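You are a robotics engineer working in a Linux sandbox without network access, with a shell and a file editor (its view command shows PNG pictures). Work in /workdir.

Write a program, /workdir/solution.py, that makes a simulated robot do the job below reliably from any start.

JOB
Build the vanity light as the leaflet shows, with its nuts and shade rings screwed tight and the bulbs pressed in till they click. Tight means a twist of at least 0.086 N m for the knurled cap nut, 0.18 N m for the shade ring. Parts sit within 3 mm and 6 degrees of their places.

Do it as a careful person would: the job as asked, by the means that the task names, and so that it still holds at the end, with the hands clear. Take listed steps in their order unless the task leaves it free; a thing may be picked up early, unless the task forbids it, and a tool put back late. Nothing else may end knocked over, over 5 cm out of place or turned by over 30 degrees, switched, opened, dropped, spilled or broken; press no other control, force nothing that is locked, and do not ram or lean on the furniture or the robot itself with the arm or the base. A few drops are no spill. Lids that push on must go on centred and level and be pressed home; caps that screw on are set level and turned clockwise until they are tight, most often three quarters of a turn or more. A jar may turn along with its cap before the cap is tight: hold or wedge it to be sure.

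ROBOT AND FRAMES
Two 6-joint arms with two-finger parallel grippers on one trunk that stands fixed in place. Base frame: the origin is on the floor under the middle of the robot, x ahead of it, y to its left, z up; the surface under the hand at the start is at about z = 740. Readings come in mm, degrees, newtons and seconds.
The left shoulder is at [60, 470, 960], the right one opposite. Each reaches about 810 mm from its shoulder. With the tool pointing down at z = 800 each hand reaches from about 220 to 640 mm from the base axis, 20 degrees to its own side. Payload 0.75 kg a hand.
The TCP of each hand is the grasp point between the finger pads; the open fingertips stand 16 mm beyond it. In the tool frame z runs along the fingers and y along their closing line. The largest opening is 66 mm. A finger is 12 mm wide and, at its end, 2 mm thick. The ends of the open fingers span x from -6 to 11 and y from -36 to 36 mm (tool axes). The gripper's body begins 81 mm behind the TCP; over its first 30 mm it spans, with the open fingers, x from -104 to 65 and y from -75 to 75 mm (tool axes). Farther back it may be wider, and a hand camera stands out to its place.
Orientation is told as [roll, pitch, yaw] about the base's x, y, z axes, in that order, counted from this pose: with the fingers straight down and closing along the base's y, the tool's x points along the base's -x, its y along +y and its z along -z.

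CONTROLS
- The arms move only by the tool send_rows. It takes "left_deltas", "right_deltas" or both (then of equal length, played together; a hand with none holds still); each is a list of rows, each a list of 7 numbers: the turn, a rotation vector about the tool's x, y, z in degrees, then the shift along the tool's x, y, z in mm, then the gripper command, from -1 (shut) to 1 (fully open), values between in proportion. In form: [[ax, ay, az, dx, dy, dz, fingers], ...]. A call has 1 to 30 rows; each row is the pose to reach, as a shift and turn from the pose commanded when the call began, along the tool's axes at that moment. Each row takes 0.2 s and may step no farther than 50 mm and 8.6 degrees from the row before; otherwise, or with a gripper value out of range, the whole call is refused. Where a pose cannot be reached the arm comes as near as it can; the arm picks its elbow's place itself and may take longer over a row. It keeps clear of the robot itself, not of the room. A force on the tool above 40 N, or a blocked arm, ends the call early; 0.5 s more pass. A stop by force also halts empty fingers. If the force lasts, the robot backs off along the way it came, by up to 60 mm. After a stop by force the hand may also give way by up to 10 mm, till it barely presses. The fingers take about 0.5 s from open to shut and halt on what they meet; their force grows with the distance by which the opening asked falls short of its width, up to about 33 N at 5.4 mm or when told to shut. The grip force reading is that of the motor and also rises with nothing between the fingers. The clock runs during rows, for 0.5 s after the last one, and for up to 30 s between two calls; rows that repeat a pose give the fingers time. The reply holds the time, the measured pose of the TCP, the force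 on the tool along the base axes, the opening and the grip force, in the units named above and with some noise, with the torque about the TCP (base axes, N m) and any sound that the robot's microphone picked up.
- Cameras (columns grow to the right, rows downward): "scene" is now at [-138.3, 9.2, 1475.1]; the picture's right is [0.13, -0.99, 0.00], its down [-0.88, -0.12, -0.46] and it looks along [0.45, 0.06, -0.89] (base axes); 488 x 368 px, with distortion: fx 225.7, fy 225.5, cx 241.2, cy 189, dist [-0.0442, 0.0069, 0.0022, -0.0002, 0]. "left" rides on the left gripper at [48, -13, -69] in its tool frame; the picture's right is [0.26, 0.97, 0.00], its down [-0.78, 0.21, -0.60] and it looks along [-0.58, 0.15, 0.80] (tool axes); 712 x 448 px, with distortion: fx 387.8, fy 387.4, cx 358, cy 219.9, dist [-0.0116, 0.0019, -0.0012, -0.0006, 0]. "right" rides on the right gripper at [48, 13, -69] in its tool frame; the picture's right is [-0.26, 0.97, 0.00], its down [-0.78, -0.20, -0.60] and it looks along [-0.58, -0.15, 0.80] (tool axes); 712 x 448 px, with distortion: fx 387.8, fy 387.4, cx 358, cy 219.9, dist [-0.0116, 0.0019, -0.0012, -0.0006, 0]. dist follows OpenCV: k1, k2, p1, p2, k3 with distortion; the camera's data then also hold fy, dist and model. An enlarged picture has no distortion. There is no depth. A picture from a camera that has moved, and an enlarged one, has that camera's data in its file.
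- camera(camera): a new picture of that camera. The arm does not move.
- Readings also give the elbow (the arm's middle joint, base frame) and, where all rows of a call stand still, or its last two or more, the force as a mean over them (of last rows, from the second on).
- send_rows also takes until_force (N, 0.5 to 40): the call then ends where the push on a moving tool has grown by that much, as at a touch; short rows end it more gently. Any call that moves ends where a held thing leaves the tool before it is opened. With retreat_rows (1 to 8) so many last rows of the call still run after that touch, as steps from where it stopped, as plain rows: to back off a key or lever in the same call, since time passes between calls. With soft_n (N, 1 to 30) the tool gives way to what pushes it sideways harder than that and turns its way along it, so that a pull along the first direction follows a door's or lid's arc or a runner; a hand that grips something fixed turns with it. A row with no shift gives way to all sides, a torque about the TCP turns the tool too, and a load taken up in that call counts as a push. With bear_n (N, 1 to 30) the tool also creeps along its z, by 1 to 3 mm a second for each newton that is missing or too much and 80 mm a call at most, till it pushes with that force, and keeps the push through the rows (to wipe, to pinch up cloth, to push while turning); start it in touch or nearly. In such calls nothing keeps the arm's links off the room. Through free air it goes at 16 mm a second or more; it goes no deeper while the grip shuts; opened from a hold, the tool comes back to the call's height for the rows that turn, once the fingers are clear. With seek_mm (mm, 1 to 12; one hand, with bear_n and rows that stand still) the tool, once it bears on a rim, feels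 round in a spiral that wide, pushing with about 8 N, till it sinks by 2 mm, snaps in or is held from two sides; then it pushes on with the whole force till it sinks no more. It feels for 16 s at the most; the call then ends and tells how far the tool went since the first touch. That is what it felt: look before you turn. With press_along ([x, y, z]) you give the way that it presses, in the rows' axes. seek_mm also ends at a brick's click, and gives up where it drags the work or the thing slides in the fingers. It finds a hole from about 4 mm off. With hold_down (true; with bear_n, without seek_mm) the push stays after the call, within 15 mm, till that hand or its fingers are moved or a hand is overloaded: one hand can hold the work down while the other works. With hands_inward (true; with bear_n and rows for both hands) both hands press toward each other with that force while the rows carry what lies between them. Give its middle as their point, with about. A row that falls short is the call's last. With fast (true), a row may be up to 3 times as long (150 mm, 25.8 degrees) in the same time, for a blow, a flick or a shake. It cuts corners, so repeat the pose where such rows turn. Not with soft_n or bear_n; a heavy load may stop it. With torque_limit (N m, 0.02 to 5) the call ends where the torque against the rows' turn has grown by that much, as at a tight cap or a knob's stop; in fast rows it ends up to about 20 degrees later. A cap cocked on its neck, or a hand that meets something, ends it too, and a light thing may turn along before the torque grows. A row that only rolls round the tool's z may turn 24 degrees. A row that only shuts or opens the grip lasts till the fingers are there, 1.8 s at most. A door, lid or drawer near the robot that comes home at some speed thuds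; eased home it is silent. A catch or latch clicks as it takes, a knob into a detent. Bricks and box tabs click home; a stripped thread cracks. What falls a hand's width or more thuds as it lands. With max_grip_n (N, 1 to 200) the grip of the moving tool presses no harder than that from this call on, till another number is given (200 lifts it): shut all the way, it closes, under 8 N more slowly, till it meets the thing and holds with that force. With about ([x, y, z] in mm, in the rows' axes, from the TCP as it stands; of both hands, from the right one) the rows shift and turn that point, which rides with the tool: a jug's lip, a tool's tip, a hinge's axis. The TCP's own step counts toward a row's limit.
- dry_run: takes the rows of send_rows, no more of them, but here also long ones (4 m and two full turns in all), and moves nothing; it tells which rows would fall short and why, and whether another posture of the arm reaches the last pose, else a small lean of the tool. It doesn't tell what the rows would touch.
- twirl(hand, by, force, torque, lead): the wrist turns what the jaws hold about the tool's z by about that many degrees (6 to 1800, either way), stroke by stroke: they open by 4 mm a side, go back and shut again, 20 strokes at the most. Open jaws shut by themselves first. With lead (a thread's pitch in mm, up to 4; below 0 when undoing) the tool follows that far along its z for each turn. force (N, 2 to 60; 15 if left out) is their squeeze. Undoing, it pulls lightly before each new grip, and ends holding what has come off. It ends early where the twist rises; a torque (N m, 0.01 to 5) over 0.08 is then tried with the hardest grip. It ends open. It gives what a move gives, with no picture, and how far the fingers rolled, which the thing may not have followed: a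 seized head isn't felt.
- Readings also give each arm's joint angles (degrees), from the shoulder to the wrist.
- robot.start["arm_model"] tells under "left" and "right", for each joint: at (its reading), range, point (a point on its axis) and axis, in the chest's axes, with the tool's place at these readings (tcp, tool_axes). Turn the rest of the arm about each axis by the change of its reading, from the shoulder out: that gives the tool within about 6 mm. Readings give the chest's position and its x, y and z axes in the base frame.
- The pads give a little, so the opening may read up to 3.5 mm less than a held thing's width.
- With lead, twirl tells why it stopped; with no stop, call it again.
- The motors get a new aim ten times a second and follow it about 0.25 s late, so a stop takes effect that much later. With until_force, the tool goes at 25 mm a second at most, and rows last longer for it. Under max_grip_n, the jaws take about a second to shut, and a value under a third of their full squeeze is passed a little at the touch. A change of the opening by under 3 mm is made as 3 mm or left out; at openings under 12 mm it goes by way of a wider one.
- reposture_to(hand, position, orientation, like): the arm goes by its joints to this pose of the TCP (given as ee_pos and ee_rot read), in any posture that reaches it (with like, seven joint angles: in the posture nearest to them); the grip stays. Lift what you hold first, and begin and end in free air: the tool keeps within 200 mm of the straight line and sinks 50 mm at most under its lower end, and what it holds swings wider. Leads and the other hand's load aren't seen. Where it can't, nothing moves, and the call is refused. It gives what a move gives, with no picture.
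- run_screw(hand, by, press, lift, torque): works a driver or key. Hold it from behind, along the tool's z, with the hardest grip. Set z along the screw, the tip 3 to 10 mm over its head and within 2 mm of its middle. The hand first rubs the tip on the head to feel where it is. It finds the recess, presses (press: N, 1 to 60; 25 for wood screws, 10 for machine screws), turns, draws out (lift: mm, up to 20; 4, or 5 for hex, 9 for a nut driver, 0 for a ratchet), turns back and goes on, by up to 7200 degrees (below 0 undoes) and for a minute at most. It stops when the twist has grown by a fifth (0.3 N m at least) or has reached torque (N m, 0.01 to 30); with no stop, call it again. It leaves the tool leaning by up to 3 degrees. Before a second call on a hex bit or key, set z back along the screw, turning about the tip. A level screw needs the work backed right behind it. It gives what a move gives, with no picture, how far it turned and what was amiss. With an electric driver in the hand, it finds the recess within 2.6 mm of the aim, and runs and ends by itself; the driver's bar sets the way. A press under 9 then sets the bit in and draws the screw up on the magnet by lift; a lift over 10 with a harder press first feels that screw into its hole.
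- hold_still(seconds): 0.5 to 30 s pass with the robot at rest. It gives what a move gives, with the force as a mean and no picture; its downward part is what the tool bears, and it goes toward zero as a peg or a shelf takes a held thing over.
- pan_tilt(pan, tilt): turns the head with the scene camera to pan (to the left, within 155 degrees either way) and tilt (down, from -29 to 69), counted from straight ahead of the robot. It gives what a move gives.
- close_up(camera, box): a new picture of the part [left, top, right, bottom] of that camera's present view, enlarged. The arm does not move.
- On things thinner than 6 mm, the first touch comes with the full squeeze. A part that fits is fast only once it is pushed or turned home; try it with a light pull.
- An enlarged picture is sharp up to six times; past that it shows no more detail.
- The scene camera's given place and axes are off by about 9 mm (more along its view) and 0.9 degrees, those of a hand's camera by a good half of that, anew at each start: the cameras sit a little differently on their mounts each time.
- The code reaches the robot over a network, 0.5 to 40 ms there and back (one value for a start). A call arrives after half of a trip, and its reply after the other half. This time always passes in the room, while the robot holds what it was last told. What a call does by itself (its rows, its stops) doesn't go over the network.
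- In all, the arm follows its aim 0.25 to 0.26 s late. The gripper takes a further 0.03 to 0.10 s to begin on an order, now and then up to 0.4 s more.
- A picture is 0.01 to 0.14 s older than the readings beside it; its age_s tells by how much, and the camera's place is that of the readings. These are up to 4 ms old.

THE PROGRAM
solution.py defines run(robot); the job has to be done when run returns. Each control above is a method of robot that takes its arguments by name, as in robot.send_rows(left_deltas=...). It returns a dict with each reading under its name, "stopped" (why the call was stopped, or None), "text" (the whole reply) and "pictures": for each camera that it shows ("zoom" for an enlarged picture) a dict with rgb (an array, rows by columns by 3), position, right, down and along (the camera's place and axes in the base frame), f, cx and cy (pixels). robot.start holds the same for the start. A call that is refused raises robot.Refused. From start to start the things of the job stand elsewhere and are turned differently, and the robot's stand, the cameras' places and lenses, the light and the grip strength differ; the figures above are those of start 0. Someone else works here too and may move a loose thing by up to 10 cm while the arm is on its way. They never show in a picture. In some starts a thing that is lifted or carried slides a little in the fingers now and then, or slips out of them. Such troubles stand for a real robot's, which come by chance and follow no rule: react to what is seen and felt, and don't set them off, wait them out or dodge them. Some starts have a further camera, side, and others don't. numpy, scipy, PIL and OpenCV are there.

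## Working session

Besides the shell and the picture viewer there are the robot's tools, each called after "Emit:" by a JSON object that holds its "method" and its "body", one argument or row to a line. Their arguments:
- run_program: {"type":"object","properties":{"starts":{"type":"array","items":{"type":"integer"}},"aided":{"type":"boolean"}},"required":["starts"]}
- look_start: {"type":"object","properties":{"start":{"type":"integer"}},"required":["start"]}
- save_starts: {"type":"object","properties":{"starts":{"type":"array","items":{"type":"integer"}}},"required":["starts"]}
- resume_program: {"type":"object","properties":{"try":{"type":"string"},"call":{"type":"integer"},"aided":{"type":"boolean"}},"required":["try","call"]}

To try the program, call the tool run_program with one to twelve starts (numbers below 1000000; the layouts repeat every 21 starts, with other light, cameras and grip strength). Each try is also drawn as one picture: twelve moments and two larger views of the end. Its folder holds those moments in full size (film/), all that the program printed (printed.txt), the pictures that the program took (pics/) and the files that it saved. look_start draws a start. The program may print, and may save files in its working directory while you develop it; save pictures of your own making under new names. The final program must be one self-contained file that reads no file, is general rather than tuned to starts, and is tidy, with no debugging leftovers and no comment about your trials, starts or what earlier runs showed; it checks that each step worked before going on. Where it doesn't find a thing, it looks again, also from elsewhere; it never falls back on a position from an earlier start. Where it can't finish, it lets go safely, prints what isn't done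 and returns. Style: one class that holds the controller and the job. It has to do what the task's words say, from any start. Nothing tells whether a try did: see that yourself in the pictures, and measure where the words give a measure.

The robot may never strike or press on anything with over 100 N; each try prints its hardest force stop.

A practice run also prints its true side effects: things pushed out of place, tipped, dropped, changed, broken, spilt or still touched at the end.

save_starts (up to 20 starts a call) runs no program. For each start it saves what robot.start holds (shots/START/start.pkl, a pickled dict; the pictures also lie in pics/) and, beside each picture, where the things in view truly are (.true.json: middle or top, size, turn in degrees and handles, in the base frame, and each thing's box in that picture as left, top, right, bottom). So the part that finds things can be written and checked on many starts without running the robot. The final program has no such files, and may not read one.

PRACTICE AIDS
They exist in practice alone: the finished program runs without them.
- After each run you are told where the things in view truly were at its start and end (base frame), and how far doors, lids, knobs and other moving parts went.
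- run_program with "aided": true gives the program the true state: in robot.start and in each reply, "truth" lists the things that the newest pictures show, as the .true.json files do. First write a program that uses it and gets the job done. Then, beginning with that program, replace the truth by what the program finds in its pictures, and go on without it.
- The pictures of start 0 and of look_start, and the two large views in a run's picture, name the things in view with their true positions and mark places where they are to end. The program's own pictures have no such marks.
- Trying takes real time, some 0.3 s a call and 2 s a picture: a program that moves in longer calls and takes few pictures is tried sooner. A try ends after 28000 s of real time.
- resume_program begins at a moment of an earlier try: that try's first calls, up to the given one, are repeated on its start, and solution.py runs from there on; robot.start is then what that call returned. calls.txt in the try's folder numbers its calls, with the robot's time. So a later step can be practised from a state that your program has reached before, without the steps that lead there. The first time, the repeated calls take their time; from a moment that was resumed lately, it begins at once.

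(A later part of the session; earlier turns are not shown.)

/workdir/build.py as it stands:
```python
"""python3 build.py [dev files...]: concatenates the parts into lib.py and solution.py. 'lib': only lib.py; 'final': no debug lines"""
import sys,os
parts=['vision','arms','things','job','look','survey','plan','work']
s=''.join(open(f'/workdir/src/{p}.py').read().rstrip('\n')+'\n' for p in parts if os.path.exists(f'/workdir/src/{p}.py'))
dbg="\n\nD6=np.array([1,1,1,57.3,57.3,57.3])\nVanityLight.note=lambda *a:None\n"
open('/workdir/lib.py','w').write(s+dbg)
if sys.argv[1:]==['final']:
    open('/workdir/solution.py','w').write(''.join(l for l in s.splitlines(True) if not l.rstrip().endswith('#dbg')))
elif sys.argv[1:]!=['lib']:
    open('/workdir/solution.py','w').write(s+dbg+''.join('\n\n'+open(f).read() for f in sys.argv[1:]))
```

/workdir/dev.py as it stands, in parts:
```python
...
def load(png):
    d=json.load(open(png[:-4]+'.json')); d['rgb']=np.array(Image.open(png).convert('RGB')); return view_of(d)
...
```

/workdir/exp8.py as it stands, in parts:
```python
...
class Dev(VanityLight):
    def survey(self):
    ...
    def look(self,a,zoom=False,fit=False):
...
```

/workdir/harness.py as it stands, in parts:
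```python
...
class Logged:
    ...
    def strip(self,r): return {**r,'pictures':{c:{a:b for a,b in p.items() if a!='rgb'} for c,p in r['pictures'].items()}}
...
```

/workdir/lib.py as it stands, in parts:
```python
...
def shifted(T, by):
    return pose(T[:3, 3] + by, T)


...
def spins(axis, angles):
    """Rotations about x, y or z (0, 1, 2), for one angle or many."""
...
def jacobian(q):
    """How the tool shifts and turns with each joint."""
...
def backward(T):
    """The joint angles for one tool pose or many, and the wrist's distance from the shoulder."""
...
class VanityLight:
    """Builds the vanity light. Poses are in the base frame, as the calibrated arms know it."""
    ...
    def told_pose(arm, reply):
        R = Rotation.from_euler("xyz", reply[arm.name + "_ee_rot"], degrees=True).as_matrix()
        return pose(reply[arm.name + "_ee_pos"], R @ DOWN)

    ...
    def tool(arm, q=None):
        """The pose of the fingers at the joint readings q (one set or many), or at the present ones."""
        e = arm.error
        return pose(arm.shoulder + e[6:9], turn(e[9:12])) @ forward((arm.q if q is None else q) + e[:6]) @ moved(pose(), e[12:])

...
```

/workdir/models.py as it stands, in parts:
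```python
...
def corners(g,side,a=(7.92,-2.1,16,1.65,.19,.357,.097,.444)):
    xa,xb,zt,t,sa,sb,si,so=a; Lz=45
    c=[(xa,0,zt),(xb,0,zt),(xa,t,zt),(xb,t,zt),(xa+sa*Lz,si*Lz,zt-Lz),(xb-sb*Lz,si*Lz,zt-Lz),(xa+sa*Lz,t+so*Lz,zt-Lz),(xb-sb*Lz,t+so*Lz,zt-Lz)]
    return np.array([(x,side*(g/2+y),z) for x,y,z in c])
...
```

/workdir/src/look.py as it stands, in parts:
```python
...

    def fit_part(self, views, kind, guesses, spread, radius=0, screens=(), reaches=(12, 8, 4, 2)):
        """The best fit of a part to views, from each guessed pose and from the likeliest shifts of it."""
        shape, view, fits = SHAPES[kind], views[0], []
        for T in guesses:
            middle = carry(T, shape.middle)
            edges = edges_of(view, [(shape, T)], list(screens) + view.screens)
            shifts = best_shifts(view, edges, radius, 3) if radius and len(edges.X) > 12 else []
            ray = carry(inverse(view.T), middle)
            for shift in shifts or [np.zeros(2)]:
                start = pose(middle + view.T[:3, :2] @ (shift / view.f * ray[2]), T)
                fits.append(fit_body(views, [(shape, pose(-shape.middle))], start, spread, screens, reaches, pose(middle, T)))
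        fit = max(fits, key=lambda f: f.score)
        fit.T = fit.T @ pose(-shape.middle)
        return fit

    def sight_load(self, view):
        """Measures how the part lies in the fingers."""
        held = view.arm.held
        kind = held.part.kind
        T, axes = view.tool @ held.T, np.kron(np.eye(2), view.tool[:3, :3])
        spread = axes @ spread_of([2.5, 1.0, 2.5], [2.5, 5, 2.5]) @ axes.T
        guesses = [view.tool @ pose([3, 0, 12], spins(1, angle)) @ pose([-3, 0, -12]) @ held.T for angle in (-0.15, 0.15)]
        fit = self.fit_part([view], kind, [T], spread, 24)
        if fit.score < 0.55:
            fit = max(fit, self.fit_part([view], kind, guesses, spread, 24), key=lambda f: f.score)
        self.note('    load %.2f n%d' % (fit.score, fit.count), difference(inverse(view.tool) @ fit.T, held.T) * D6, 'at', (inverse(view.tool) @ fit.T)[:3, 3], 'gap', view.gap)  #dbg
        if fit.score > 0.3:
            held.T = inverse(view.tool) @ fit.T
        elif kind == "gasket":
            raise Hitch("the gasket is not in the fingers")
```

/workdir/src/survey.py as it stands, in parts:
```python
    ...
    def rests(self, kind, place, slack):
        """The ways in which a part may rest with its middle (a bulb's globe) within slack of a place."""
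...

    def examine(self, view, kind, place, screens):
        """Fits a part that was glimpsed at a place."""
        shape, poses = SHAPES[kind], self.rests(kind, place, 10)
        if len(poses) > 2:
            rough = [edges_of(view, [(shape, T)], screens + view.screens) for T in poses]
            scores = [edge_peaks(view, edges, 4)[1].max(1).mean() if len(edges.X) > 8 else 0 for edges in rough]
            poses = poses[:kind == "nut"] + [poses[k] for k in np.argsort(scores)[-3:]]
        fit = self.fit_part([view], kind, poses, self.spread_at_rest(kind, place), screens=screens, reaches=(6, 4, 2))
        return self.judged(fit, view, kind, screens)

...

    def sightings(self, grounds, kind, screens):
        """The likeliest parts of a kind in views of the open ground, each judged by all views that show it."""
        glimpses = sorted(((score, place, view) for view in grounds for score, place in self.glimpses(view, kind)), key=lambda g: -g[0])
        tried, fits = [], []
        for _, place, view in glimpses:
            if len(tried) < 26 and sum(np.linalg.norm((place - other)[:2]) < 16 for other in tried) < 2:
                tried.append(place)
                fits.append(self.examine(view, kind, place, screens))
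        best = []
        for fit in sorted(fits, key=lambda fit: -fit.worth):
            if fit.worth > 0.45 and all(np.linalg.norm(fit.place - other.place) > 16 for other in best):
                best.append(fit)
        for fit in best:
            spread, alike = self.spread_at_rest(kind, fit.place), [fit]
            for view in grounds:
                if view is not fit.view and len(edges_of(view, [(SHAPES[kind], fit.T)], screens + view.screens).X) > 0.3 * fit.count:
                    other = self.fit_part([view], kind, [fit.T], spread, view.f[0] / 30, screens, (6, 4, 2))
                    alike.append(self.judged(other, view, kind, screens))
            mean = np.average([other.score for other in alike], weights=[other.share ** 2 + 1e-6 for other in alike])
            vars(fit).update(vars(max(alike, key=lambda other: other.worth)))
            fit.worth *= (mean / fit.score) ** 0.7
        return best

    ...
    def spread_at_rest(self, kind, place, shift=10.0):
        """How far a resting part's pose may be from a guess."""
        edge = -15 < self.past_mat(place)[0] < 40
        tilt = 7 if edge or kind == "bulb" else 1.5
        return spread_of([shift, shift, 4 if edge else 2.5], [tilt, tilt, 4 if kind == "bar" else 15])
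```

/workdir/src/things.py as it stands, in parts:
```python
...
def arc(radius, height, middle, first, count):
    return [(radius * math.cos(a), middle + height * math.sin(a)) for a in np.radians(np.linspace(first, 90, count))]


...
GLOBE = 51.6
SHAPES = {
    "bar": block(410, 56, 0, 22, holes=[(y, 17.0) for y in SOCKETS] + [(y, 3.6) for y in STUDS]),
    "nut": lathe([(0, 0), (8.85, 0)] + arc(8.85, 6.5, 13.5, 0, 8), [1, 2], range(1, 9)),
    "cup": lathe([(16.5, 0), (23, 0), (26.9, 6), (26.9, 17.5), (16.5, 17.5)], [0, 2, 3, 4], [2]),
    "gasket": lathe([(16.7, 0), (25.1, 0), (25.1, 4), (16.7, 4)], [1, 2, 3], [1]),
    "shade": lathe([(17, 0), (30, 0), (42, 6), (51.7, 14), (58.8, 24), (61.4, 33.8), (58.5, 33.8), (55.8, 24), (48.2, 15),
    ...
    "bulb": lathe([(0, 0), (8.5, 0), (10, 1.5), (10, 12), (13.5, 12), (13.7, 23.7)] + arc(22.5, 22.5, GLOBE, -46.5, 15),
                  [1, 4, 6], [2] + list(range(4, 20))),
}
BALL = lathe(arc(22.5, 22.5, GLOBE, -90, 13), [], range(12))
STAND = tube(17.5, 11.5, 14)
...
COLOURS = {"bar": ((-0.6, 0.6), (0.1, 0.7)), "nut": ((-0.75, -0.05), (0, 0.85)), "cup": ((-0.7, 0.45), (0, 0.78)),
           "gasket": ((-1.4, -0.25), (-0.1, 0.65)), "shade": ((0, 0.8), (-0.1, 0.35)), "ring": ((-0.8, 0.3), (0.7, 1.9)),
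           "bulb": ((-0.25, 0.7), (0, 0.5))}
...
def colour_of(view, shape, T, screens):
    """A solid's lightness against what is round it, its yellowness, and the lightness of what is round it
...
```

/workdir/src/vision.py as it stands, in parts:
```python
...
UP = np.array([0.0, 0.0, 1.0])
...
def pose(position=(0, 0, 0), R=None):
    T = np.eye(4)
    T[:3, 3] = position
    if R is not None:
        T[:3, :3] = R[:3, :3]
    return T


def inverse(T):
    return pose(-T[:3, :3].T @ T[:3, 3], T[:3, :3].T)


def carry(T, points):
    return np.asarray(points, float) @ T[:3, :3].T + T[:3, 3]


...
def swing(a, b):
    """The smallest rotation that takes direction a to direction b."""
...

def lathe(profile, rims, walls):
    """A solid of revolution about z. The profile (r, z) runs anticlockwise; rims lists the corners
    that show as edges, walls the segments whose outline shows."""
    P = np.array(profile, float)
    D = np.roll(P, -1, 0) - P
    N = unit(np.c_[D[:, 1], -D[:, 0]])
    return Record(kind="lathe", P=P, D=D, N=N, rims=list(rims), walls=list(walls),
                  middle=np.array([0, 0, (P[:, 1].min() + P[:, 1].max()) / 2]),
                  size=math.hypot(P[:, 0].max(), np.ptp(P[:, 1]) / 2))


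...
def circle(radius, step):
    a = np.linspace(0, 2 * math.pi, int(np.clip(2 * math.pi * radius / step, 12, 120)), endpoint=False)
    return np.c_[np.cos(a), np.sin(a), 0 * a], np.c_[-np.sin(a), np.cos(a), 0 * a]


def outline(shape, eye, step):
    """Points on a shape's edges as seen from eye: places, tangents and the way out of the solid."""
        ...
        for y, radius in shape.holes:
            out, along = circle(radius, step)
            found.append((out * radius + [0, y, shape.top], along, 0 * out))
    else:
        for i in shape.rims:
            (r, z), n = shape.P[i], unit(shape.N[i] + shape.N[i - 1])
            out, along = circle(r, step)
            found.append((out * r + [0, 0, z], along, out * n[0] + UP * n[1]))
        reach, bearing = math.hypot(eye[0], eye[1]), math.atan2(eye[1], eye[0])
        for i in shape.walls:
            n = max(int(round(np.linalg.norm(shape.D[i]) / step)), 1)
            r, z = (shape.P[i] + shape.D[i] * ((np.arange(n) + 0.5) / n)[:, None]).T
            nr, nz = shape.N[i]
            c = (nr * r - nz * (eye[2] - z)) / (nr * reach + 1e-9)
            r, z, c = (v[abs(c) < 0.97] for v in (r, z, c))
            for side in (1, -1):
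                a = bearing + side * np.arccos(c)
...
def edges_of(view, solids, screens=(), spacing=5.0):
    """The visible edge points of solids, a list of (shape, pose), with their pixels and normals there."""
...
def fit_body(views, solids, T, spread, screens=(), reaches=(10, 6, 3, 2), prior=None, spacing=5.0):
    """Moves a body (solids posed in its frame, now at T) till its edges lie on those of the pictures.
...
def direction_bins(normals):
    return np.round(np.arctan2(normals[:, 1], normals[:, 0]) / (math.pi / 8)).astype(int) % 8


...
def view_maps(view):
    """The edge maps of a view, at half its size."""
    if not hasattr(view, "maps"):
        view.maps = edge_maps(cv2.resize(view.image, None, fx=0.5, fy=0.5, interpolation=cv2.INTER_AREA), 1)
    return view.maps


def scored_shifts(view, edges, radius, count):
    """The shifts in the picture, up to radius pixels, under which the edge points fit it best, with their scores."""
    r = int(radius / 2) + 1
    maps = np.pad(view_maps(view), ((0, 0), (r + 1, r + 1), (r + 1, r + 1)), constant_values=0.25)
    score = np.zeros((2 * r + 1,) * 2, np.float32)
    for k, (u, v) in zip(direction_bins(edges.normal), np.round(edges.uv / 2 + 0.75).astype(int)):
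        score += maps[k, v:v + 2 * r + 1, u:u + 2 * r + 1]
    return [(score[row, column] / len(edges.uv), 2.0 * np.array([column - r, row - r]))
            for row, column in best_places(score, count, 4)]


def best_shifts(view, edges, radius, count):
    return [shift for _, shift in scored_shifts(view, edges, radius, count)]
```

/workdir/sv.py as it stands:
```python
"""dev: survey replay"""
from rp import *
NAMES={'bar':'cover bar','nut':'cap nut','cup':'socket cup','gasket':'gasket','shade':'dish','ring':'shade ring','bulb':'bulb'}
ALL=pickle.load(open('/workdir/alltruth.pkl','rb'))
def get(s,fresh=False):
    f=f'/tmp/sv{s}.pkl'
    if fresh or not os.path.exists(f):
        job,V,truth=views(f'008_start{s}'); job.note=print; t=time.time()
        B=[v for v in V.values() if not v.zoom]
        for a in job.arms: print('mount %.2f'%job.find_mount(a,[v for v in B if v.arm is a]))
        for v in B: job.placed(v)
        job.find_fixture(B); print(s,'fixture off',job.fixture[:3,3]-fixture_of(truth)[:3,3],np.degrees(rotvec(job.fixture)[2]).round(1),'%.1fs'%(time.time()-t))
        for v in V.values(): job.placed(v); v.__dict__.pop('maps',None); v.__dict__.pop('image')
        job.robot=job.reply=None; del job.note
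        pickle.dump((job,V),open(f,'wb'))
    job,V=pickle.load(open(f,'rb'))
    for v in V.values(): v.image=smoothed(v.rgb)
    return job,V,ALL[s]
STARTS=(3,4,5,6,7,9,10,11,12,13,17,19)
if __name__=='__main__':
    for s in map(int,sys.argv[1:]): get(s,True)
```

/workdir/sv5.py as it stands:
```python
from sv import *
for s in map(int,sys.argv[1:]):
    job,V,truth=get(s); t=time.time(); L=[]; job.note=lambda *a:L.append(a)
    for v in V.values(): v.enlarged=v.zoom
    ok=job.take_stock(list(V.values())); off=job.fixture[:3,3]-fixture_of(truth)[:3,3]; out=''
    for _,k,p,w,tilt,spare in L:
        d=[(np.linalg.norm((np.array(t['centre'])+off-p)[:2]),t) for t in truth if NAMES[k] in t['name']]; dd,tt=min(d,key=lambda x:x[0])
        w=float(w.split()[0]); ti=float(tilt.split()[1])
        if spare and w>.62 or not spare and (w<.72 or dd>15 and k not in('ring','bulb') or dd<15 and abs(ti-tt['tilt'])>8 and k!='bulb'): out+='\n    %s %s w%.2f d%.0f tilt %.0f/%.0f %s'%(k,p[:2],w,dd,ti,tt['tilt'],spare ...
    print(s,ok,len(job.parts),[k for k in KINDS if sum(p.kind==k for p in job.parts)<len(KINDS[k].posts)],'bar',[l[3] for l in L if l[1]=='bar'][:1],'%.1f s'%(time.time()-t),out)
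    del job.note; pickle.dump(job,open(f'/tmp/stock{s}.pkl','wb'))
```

View /workdir/m1.png

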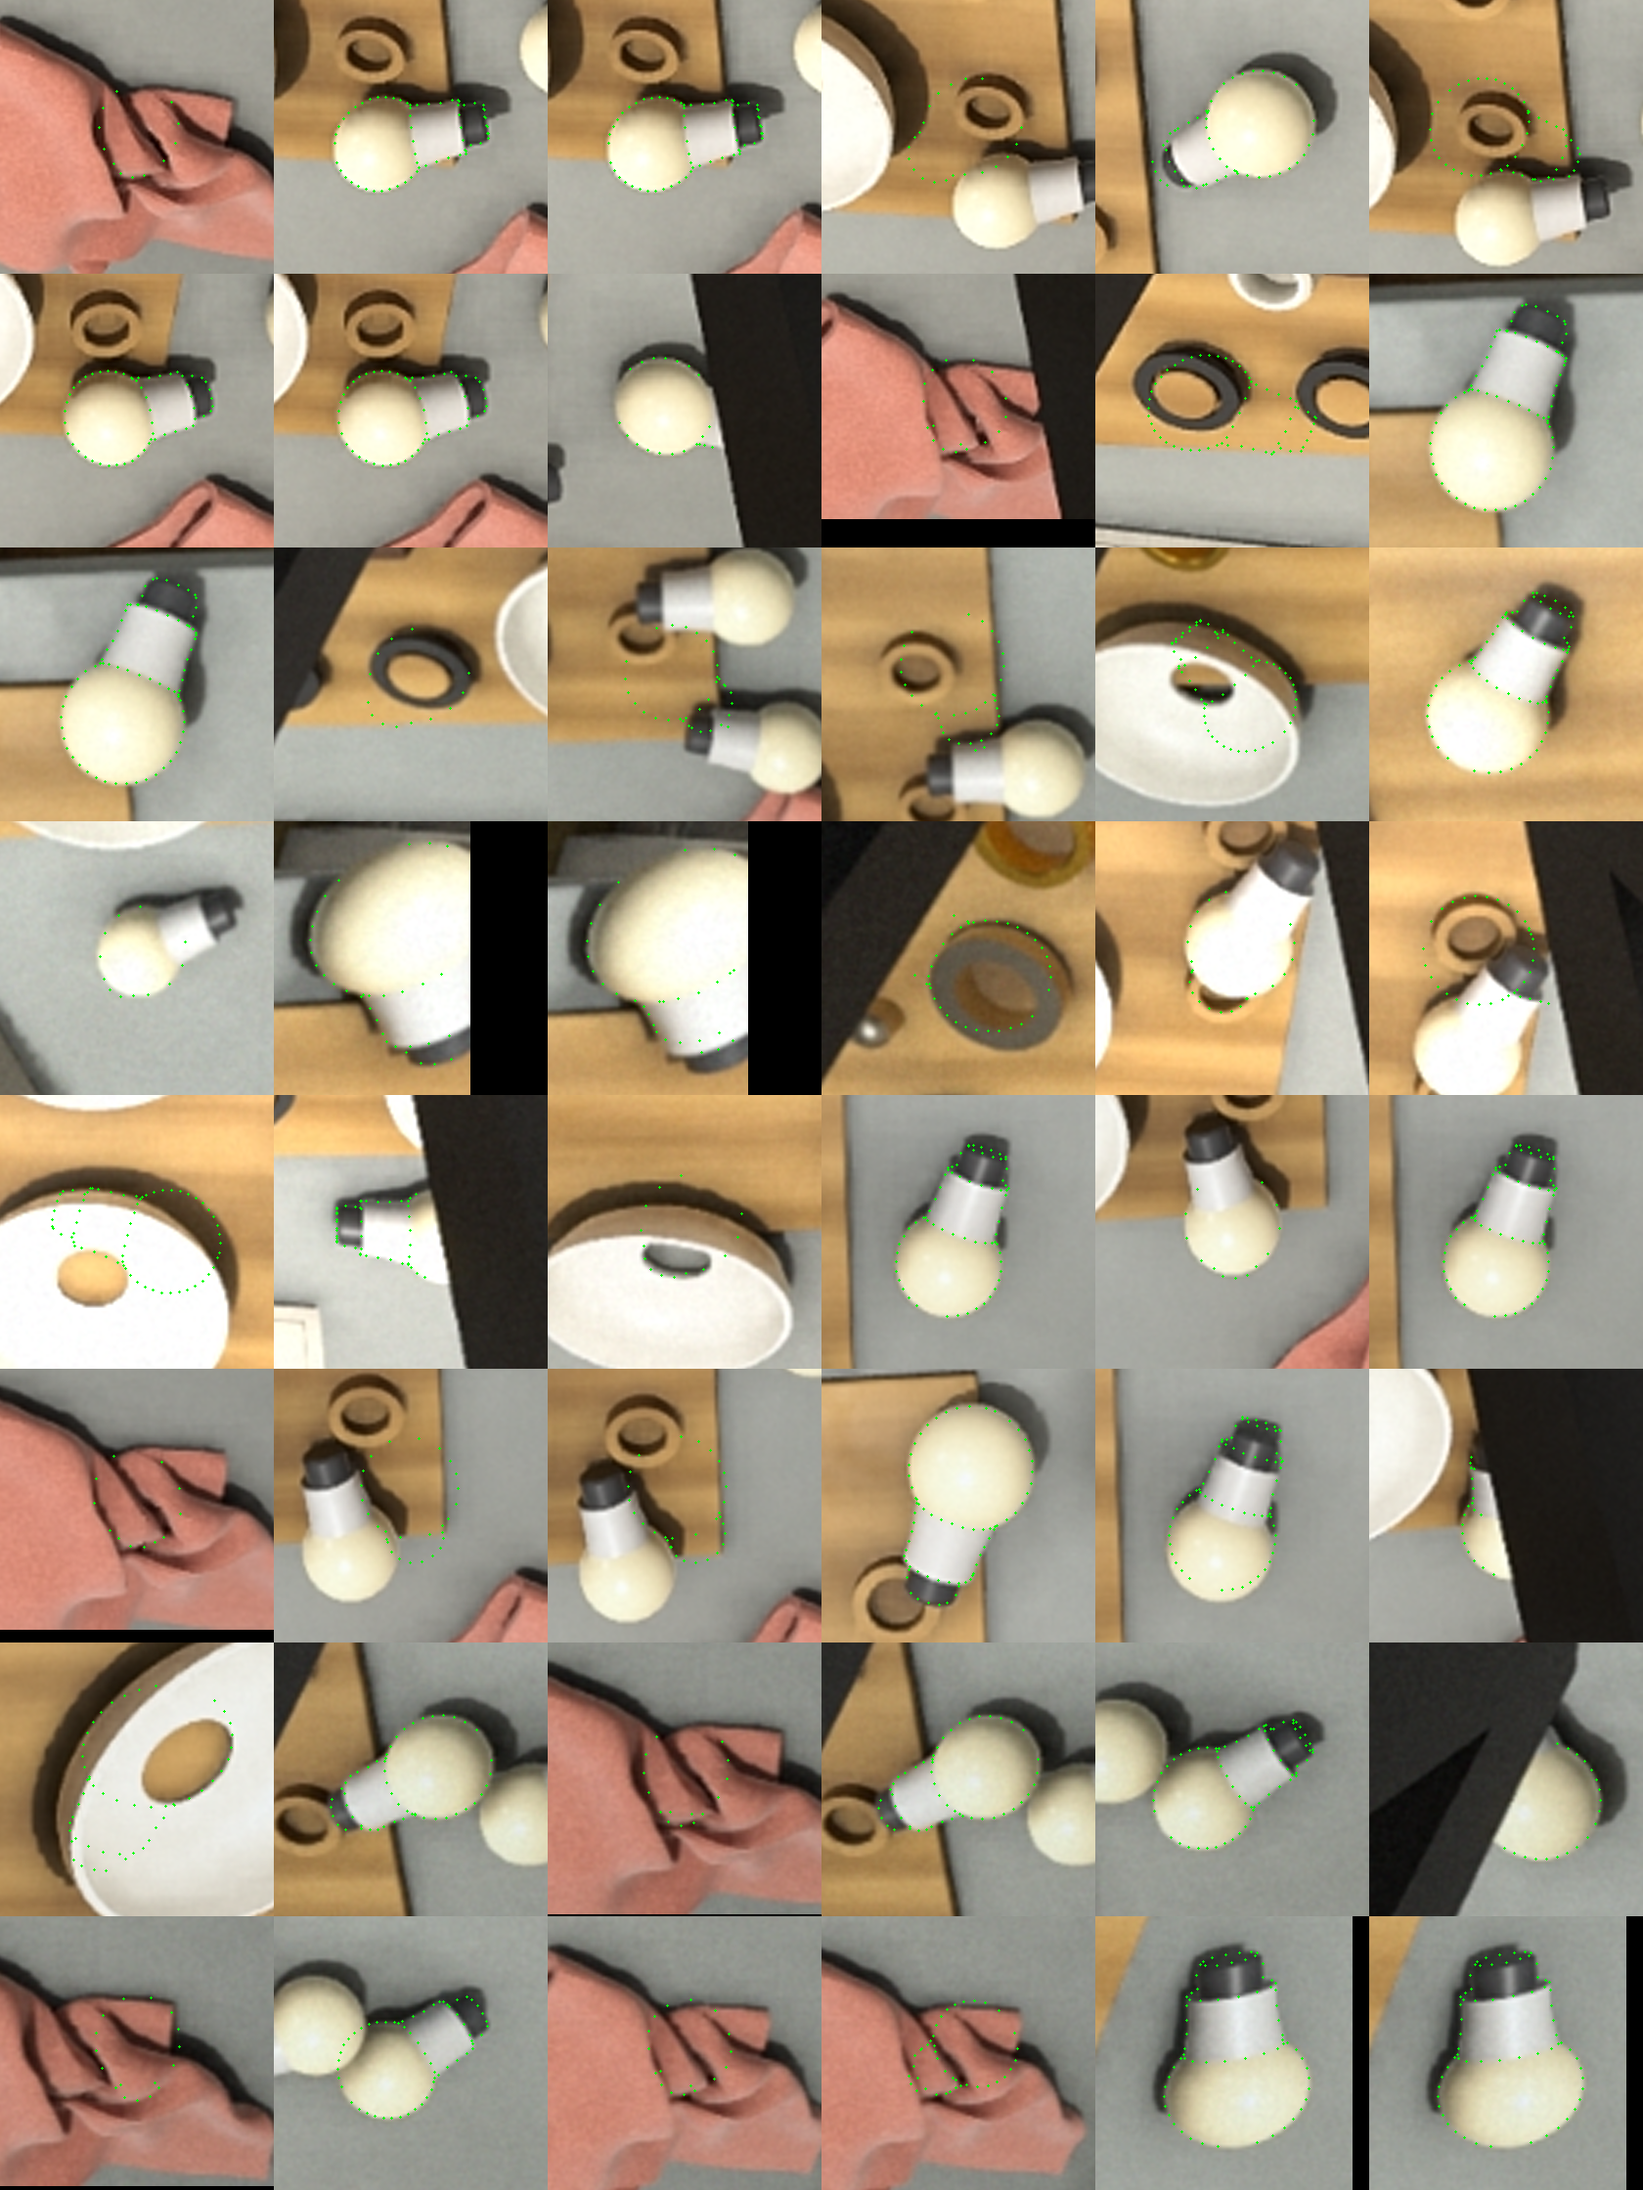

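```bash
cd /workdir; python3 - <<'E'
p='/workdir/src/vision.py'; s=open(p).read()
s=s.replace('''def lathe(profile, rims, walls):
    """A solid of revolution about z. The profile (r, z) runs anticlockwise; rims lists the corners
    that show as edges, walls the segments whose outline shows."""''','''def lathe(profile, rims, walls, balls=()):
    """A solid of revolution about z. The profile (r, z) runs anticlockwise; rims lists the corners that show
    as edges, walls the segments whose outline shows, balls the heights and radii of its spheres."""''')
s=s.replace("rims=list(rims), walls=list(walls),","rims=list(rims), walls=list(walls), balls=list(balls),")
s=s.replace('''        reach, bearing = math.hypot''','''        for z, radius in shape.balls:
            sine, R = radius / max(np.linalg.norm(eye - UP * z), radius), swing(UP, eye - UP * z)
            out, along = circle(radius, step)
            out = (out * math.sqrt(1 - sine ** 2) + UP * sine) @ R.T
            found.append((UP * z + out * radius, along @ R.T, out))
        reach, bearing = math.hypot''')
open(p,'w').write(s)
p='/workdir/src/things.py'; s=open(p).read()
s=s.replace("[1, 4, 6], [2] + list(range(4, 20))),","[1, 4, 6], [2, 4, 5], [(GLOBE, 22.5)]),")
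s=s.replace("BALL = lathe(arc(22.5, 22.5, GLOBE, -90, 13), [], range(12))","BALL = lathe(arc(22.5, 22.5, GLOBE, -90, 13), [], [], [(GLOBE, 22.5)])")
open(p,'w').write(s)
p='/workdir/src/look.py'; s=open(p).read()
a=s.index('    def fit_part('); b=s.index('    def sight_load')
s=s[:a]+'''    def fit_part(self, view, kind, guesses, spread, slack, screens=(), tries=3, reaches=(8, 5, 3, 2)):
        """The best fit of a part to a view, from the likeliest of the guessed poses and their shifts by up to slack mm."""
        shape, starts, screens = SHAPES[kind], [], list(screens)
        for T in guesses:
            middle = carry(T, shape.middle)
            edges, scale = edges_of(view, [(shape, T)], screens + view.screens), carry(inverse(view.T), middle)[2] / view.f[0]
            for score, shift in scored_shifts(view, edges, slack / scale, 2) if len(edges.X) > 10 else []:
                starts.append((score * len(edges.X) ** 0.15, pose(middle + view.T[:3, :2] @ shift * scale, T), pose(middle, T)))
        fits = [fit_body([view], [(shape, pose(-shape.middle))], start, spread, screens, reaches, prior)
                for _, start, prior in sorted(starts, key=lambda start: -start[0])[:tries]]
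        fit = max(fits, key=lambda fit: fit.score * fit.count ** 0.15, default=Record(T=guesses[0] @ pose(shape.middle), score=0.0, count=0))
        fit.T = fit.T @ pose(-shape.middle)
        return self.judged(fit, view, kind, screens)

    @staticmethod
    def judged(fit, view, kind, screens):
        """Gives a fit its worth, which also counts its colour and how much of the part shows."""
        shape = SHAPES[kind]
        fit.kind, fit.view, fit.place = kind, view, carry(fit.T, shape.middle)
        step = 5 * max(np.linalg.norm(fit.place - view.T[:3, 3]) - 0.5 * min(shape.size, 100), 40) / view.f[0]
        fit.share = fit.count / len(outline(shape, carry(inverse(fit.T), view.T[:3, 3]), step)[0])
        colour, (low, high) = colour_of(view, shape, fit.T, screens + view.screens), np.transpose([*COLOURS[kind], (-0.9, 9)])
        odd = np.linalg.norm(colour - np.clip(colour, low, high))
        fit.worth = fit.score * min(1, fit.share / (0.45 if kind == "bar" else 0.65)) ** 0.6 / (1 + (odd / 0.3) ** 2)
        return fit

'''+s[b:]
s=s.replace('''        guesses = [view.tool @ pose([3, 0, 12], spins(1, angle)) @ pose([-3, 0, -12]) @ held.T for angle in (-0.15, 0.15)]
        fit = self.fit_part([view], kind, [T], spread, 24)
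        if fit.score < 0.55:
            fit = max(fit, self.fit_part([view], kind, guesses, spread, 24), key=lambda f: f.score)
''','''        guesses = [view.tool @ pose([3, 0, 12], spins(1, angle)) @ pose([-3, 0, -12]) @ held.T for angle in (0, -0.15, 0.15)]
        fit = self.fit_part(view, kind, guesses, spread, 6, tries=4)
''')
s=s.replace("T, axes = view.tool @ held.T, np.kron(np.eye(2), view.tool[:3, :3])","axes = np.kron(np.eye(2), view.tool[:3, :3])")
open(p,'w').write(s)
p='/workdir/src/survey.py'; s=open(p).read()
a=s.index('    def examine('); b=s.index('    def sightings')
s=s[:a]+s[b:]
s=s.replace("fits.append(self.examine(view, kind, place, screens))","fits.append(self.fit_part(view, kind, self.rests(kind, place, 10), self.spread_at_rest(kind, place), 8, screens))")
s=s.replace('''                    other = self.fit_part([view], kind, [fit.T], spread, view.f[0] / 30, screens, (6, 4, 2))
                    alike.append(self.judged(other, view, kind, screens))
''','''                    alike.append(self.fit_part(view, kind, [fit.T], spread, 15, screens, tries=2))
''')
s=s.replace("fit.worth *= (mean / fit.score) ** 0.7","fit.worth *= (mean / fit.score) ** (1.5 if kind == \"bar\" else 0.5)")
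open(p,'w').write(s)
p='/workdir/src/vision.py'; s=open(p).read()
s=s.replace('''    maps = np.pad(view_maps(view), ((0, 0), (r + 1, r + 1), (r + 1, r + 1)), constant_values=0.25)
    score = np.zeros((2 * r + 1,) * 2, np.float32)
    for k, (u, v) in zip(direction_bins(edges.normal), np.round(edges.uv / 2 + 0.75).astype(int)):
''','''    corners = np.round(edges.uv / 2 - 0.25).astype(int) - r
    low, high = corners.min(0), corners.max(0) + 2 * r + 1
    maps = view_maps(view)[:, max(low[1], 0):high[1], max(low[0], 0):high[0]]
    before = np.maximum(-low, 0)
    maps = np.pad(maps, [(0, 0), *zip(before[::-1], (high - low - before)[::-1] - maps.shape[1:])], constant_values=0.25)
    score = np.zeros((2 * r + 1,) * 2, np.float32)
    for k, (u, v) in zip(direction_bins(edges.normal), corners - low):
''')
a=s.index('\n\ndef best_shifts'); s=s[:a]
open(p,'w').write(s)
E
python3 build.py lib; export OMP_NUM_THREADS=1 OPENBLAS_NUM_THREADS=1; (python3 sv5.py 3 4 5 6 7 9 > /tmp/a.txt 2>&1 & python3 sv5.py 10 11 12 13 17 19 > /tmp/b.txt 2>&1; wait); cat /tmp/a.txt /tmp/b.txt | cut -c1-150
```

```text
3 True 18 [] bar ['0.86 0.86'] 18.1 s 
    cup [ 348. -294.] w0.74 d6 tilt 21/0 
4 True 18 [] bar ['0.82 0.83'] 17.7 s 
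    cup [ 299. -161.] w0.81 d2 tilt 18/0 
    nut [636. -57.] w0.71 d5 tilt 95/87 
5 True 18 [] bar ['0.87 0.91'] 23.1 s 
    bar [313. 103.] w0.65 d53 tilt 4/0 SPARE
    bulb [341. 576.] w0.71 d4 tilt 75/76 
    bulb [519. 609.] w0.67 d62 tilt 75/90 
    nut [ 234. -551.] w0.67 d174 tilt 90/0 SPARE
6 True 18 [] bar ['0.86 0.87'] 19.0 s 
    cup [ 366. -192.] w0.71 d3 tilt 0/0 
    cup [471. -88.] w0.70 d1 tilt 0/0 
7 True 18 [] bar ['0.86 0.89'] 21.6 s 
    nut [ 240. -624.] w0.65 d284 tilt 90/0 SPARE
    nut [ 680. -525.] w0.63 d345 tilt 90/0 SPARE
9 True 18 [] bar ['0.82 0.84'] 19.2 s 
    ring [556. -81.] w0.71 d2 tilt 0/0 
    ring [688.  80.] w0.70 d7 tilt 24/23 
10 True 18 [] bar ['0.81 0.79'] 18.6 s 
    ring [634. 173.] w0.71 d3 tilt 25/19 
    bulb [391. 556.] w0.71 d125 tilt 75/90 
    bulb [703. 575.] w0.71 d3 tilt 74/76 
11 False 17 ['bulb'] bar ['0.82 0.84'] 16.7 s 
    shade [622.  17.] w0.78 d19 tilt 11/10 
    bar [315. 209.] w0.64 d140 tilt 1/0 SPARE
    nut [311.  99.] w0.67 d3 tilt 0/0 
12 True 18 [] bar ['0.89 0.89'] 21.6 s 
    cup [ 276. -303.] w0.80 d5 tilt 10/23 
13 True 18 [] bar ['0.85 0.85'] 20.7 s 
    bar [325. 115.] w0.67 d140 tilt 0/0 SPARE
    bulb [465. 779.] w0.64 d151 tilt 75/87 
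17 True 18 [] bar ['0.85 0.85'] 20.7 s 
    cup [ 302. -125.] w0.75 d2 tilt 19/0 
    bulb [690. 545.] w0.70 d334 tilt 77/76 
19 True 18 [] bar ['0.75 0.81'] 21.5 s 
    bulb [511. 751.] w0.69 d7 tilt 76/76 
    nut [658. -95.] w0.77 d4 tilt 89/0 
```

```bash
cd /workdir
cat > an32.py <<'E'
from lib import *
import pickle,glob
np.set_printoptions(precision=3,suppress=True,linewidth=200)
for run in sorted(glob.glob('runs/011_*')+glob.glob('runs/013_*')):
    s,log=pickle.load(open(run+'/log.pkl','rb')); X=[];Y=[]
    for n,k,r,st in log:
        if n!='send_rows' or r['stopped'] or 'bear_n' in k: continue
        for name,side in(('left',1),('right',-1)):
            if name+'_deltas' not in k or st[name]['aim'] is None: continue
            a=Record(name=name); T=VanityLight.told_pose(a,r); sh=np.array(s['arm_model'][name]['point'][1])+np.round(s['chest position'])
            q=backward(shifted(T,-sh))[0]; J=jacobian(q); w=np.r_[np.array(r[name+'_force'])/1000,r[name+'_ft_torque']]
            X.append(np.degrees(st[name]['aim']-q)); Y.append(-J.T@w)
    X=np.array(X);Y=np.array(Y); out=''
    for j in range(6):
        ok=abs(X[:,j]-np.median(X[:,j]))<3
        p=np.polyfit(X[ok,j],Y[ok,j],1); c=np.corrcoef(X[ok,j],Y[ok,j])[0,1]; out+=' j%d %.2f(%.2f r%.2f)'%(j+1,p[0],p[1],c)
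    print(run[5:],len(X),out)
for run in glob.glob('runs/01*/notes.txt'):
    for l in open(run):
        if 'heard' in l or 'STOPPED' in l: print(run[5:16],l.strip()[:170])
E
python3 an32.py | head -50
```

```text
011_start12 164  j1 0.67(0.00 r0.16) j2 0.08(0.16 r0.05) j3 1.45(-0.01 r0.27) j4 0.10(-0.00 r0.11) j5 0.56(-0.04 r0.10) j6 -0.02(0.00 r-0.08)
011_start5 164  j1 0.73(0.06 r0.25) j2 0.34(0.30 r0.20) j3 -0.05(-0.31 r-0.02) j4 0.17(0.03 r0.19) j5 1.05(-0.21 r0.26) j6 0.01(0.00 r0.04)
013_start26 36  j1 0.77(-0.03 r0.54) j2 1.15(0.68 r0.53) j3 1.19(0.21 r0.39) j4 -0.02(-0.02 r-0.06) j5 -0.16(-0.48 r-0.08) j6 0.00(0.00 r0.03)
013_start47 13  j1 0.24(0.03 r0.27) j2 0.30(0.19 r0.22) j3 2.89(0.52 r0.78) j4 0.23(0.01 r0.37) j5 -2.38(-0.53 r-0.76) j6 0.09(0.02 r0.71)
013_start5 36  j1 0.27(0.12 r0.22) j2 0.72(0.79 r0.39) j3 0.81(-0.43 r0.47) j4 0.19(0.05 r0.29) j5 -0.84(-0.59 r-0.43) j6 -0.00(-0.01 r-0.00)
010_start5/ [44 37.7] STOPPED send_rows stopped in row 3 (left hand): it sank and bears again, or is held from two sides; the commanded pose is now the measured one
010_start5/ [89 81.0] STOPPED send_rows stopped in row 3 (left hand): it sank and bears again, or is held from two sides; the commanded pose is now the measured one
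010_start5/ [91 83.1] STOPPED twirl the jaws are shut, and hold nothing
010_start5/ [145 128.7] STOPPED send_rows stopped in row 2 (left hand): the held thing left the tool; the commanded pose is now the measured one
010_start5/ [164 146.5] STOPPED send_rows stopped in row 3 (left hand): the force on the tool passed its limit at 40 N (the readings are from after the stop); the commanded pose is n
010_start5/ [204 181.5] STOPPED send_rows stopped in row 1 (right hand): the force on the tool passed its limit at 41 N (the readings are from after the stop); the commanded pose is 
010_start5/ [231 216.1] STOPPED send_rows stopped in row 3 (left hand): it sank and bears again, or is held from two sides; the commanded pose is now the measured one
010_start5/ [233 234.2] STOPPED twirl the grip shut on nothing
013_start5/ [31 42.0] STOPPED send_rows stopped in row 3 (left hand): it sank and bears again, or is held from two sides; the commanded pose is now the measured one
013_start5/ [57 66.4] STOPPED send_rows stopped in row 3 (right hand): it sank and bears again, or is held from two sides; the commanded pose is now the measured one
```

```bash
cd /workdir; cat > an33.py <<'E'
from lib import *
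import pickle,glob
np.set_printoptions(precision=2,suppress=True,linewidth=200)
for run in sorted(glob.glob('runs/009_*')+glob.glob('runs/01[0-3]_*')):
    try: s,log=pickle.load(open(run+'/log.pkl','rb'))
    except Exception as e: continue
    for i,(n,k,r,st) in enumerate(log):
        if n!='send_rows' or r['stopped'] or 'bear_n' in k: continue
        for name,side in(('left',1),('right',-1)):
            if name+'_deltas' not in k or st[name]['aim'] is None or np.linalg.norm(r[name+'_force'])<9: continue
            a=Record(name=name); T=VanityLight.told_pose(a,r); sh=np.array([60,470*side,960.])
            q=backward(shifted(T,-sh))[0]; J=jacobian(q); w=np.r_[np.array(r[name+'_force'])/1000,r[name+'_ft_torque']]
            print(run[5:],i,name[0],'r%d'%np.hypot(*(T[:2,3]-sh[:2])),'F',np.array(r[name+'_force']),'dq',np.degrees(st[name]['aim']-q),'tau',-J.T@w)
E
python3 an33.py | cut -c1-170 | awk 'NR%2==0' | head -40
```

```text
009_start5 7 r r426 F [-3.6 -8.4 -5.6] dq [ 0.35  0.18 -1.75  0.03  0.86  0.28] tau [ 0.01 -0.96 -2.72  0.08 -1.65  0.05]
009_start5 12 r r366 F [ 6.5  6.4 -0.8] dq [ 0.06 -2.19  0.08 -0.11  0.22  0.03] tau [ 0.29  0.03  2.77  0.09  1.86 -0.02]
009_start5 30 l r562 F [-10.4  11.4  -3.4] dq [-0.04  0.1  -1.92  0.05  0.2  -0.07] tau [ 0.04 -3.45 -4.86 -0.13 -3.27 -0.01]
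009_start5 36 l r567 F [ 10.7 -10.6  -5.9] dq [-0.18 -3.01 -0.96  0.12  0.37  0.1 ] tau [-0.49 -1.43  2.29 -0.12  3.06  0.02]
010_start5 18 r r525 F [ -4.7 -10.1   4.6] dq [ 0.05 -0.72 -0.87  0.04 -0.34  0.26] tau [ 0.57  0.09 -2.88  0.12 -2.41 -0.01]
010_start5 21 l r488 F [-5.8  9.6 -1.3] dq [ 0.03  0.1  -1.38 -0.2   0.53  0.47] tau [-0.18 -1.05 -3.39 -0.25 -2.03 -0.01]
010_start5 26 l r560 F [ 6.2 -9.9 -3.2] dq [-0.03 -2.84 -0.79  0.09  0.25  0.22] tau [-0.43 -0.05  2.42 -0.01  2.14  0.02]
010_start5 30 l r561 F [-6.9 10.5  1.1] dq [ 0.16 -0.36 -0.93 -0.06  0.25 -0.03] tau [ 0.54 -1.6  -3.45  0.12 -2.37  0.01]
010_start5 42 l r515 F [ 3.9 -3.  13.2] dq [-0.3  -0.53  0.65  0.06 -0.82  0.2 ] tau [-0.25  7.26  4.83  0.14  0.61  0.03]
010_start5 49 l r517 F [-7.3 -5.5  1.4] dq [ 1.79 -1.05  0.42  1.21  0.42  0.2 ] tau [ 4.69  0.65  0.03  1.61 -0.21 -0.01]
010_start5 71 l r554 F [-6.8 10.4  1.3] dq [ 0.08 -0.8  -0.01 -0.11 -0.47 -0.23] tau [ 0.58 -1.19 -3.24  0.05 -2.31 -0.02]
010_start5 78 l r565 F [-11.6  11.9  -3.4] dq [ 0.29 -0.63 -0.91 -0.29  0.41 -0.21] tau [ 0.37 -2.93 -4.41 -0.08 -3.24 -0.02]
010_start5 87 l r564 F [ 8.9 -7.9 -2.6] dq [-0.2  -2.95 -0.19  0.17 -0.7  -0.27] tau [-0.72 -0.36  2.03 -0.19  2.2  -0.01]
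010_start5 98 l r552 F [-12.6   5.3   1. ] dq [ 0.12 -0.65  0.16 -0.06 -0.42 -0.18] tau [ 0.05 -1.5  -3.63 -0.18 -2.5  -0.07]
010_start5 111 l r565 F [-10.1  11.3   2.2] dq [ 0.   -0.74 -0.22  0.24  0.08 -0.04] tau [-0.01 -0.37 -3.14  0.05 -2.92  0.01]
010_start5 113 l r566 F [ 11.9 -12.   -0.4] dq [ 0.17 -3.36  0.23 -0.17 -0.12  0.14] tau [-0.36  1.56  4.15 -0.14  3.19 -0.05]
010_start5 116 l r568 F [0.3 3.9 8.8] dq [-0.43 -0.14  0.25 -0.76  0.1  -0.1 ] tau [-1.48  4.87  2.11 -0.6  -0.27 -0.15]
010_start5 132 l r549 F [-7.4 11.7 -1.8] dq [-0.26 -0.16 -1.1  -0.09  0.15 -0.34] tau [-0.55 -1.37 -3.48  0.01 -2.61 -0.02]
010_start5 151 r r585 F [10.6  7.6 -2.5] dq [-0.02 -3.29 -4.16  0.25  1.56  0.48] tau [-0.39  0.52  2.78 -0.1   2.44  0.03]
010_start5 153 r r574 F [12.4  8.8 -4.5] dq [-0.01 -3.4  -4.53  0.28  2.2   0.31] tau [-0.36  0.04  2.99 -0.05  2.9  -0.01]
010_start5 156 r r579 F [-13.1  -8.6   5.9] dq [ 0.33 -1.41 -2.22  0.19  0.76  0.48] tau [ 0.14  0.48 -2.73  0.19 -3.   -0.04]
010_start5 159 r r526 F [-19.1 -18.4  24.6] dq [-1.06  1.11 -3.18 -1.7  -0.26 -0.79] tau [-3.61  8.11 -2.44 -0.9  -5.2  -0.4 ]
010_start5 167 l r545 F [  4.9 -11.5  -1.8] dq [ 0.01 -2.98 -0.96  0.35  0.13 -0.33] tau [0.56 0.77 3.18 0.33 2.36 0.03]
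010_start5 170 l r550 F [-6.4  4.5  5.1] dq [ 0.31 -0.54 -0.46  0.66 -0.26 -0.59] tau [ 1.96  1.6  -0.8   0.41 -1.45  0.02]
010_start5 172 l r546 F [ 4.6 -7.5 -3.7] dq [-0.04 -3.13 -1.06  0.04  0.48 -0.47] tau [-0.27 -0.62  1.74 -0.09  1.93 -0.04]
010_start5 180 l r570 F [  9.9 -10.9  -2.2] dq [-0.12 -3.61  0.05 -0.17 -0.37  0.28] tau [0.01 0.14 2.96 0.04 2.77 0.01]
010_start5 183 l r571 F [-10.9  10.7  -1.2] dq [-0.21 -0.68 -1.37  0.02  0.31 -0.46] tau [ 0.48 -2.24 -4.14  0.04 -2.91 -0.02]
011_start12 2 l r579 F [-14.5  -3.4   0.7] dq [ 0.03 -0.52 -0.67 -0.    0.17  0.02] tau [-0.59 -0.65 -2.64 -0.26 -2.8  -0.02]
011_start12 5 l r578 F [-12.3  -2.9  -0.9] dq [ 0.   -0.37 -0.71 -0.01  0.15 -0.01] tau [-0.52 -1.5  -2.72 -0.15 -2.34  0.01]
011_start12 10 l r578 F [15.7  4.3  0.9] dq [-0.03 -1.92 -0.57  0.09  0.27 -0.05] tau [0.29 1.89 3.5  0.08 3.06 0.03]
011_start12 13 l r579 F [15.9  4.9  0. ] dq [ 0.02 -2.78 -0.27 -0.    0.13  0.01] tau [0.01 1.33 3.28 0.08 3.19 0.01]
011_start12 16 l r581 F [17.4  5.6  0.9] dq [ 0.   -2.99 -0.07  0.   -0.16 -0.01] tau [-0.11  1.71  3.72 -0.01  3.49  0.01]
011_start12 20 l r582 F [-16.2  -5.3  -2.2] dq [-0.03 -1.28  0.57  0.   -0.72 -0.04] tau [ 0.15 -2.28 -3.8   0.09 -3.25 -0.01]
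011_start12 24 l r578 F [-17.2  -6.2  -1.7] dq [-0.02 -0.77 -0.11  0.1  -0.34 -0.03] tau [ 0.48 -2.38 -4.04  0.09 -3.44 -0.01]
011_start12 26 l r577 F [-16.7  -5.7  -1.5] dq [ 0.01 -1.03  0.26 -0.01 -0.55 -0.  ] tau [ 0.33 -2.41 -3.95  0.15 -3.33 -0.05]
011_start12 43 l r575 F [10.2  3.6  2. ] dq [-0.   -1.47  0.07 -0.01  0.08 -0.01] tau [-0.25  2.14  2.75 -0.07  1.97  0.02]
011_start12 51 l r568 F [-10.7  -3.3  -1.9] dq [ 0.04 -1.37 -0.1  -0.12 -0.25  0.03] tau [-0.05 -2.13 -2.81  0.03 -2.    0.03]
011_start12 54 l r572 F [9.8 3.6 1.5] dq [ 0.03 -1.33 -0.24 -0.01  0.09  0.02] tau [-0.29  1.84  2.56 -0.13  1.88 -0.01]
011_start12 57 l r572 F [9.9 3.6 1.8] dq [-0.02 -1.44  0.22  0.08 -0.15 -0.03] tau [-0.31  2.05  2.68 -0.16  1.93  0.03]
011_start12 59 l r569 F [-12.6  -3.8  -2. ] dq [-0.   -1.32 -0.48 -0.02  0.23 -0.01] tau [-0.07 -2.41 -3.28 -0.01 -2.38 -0.  ]
```

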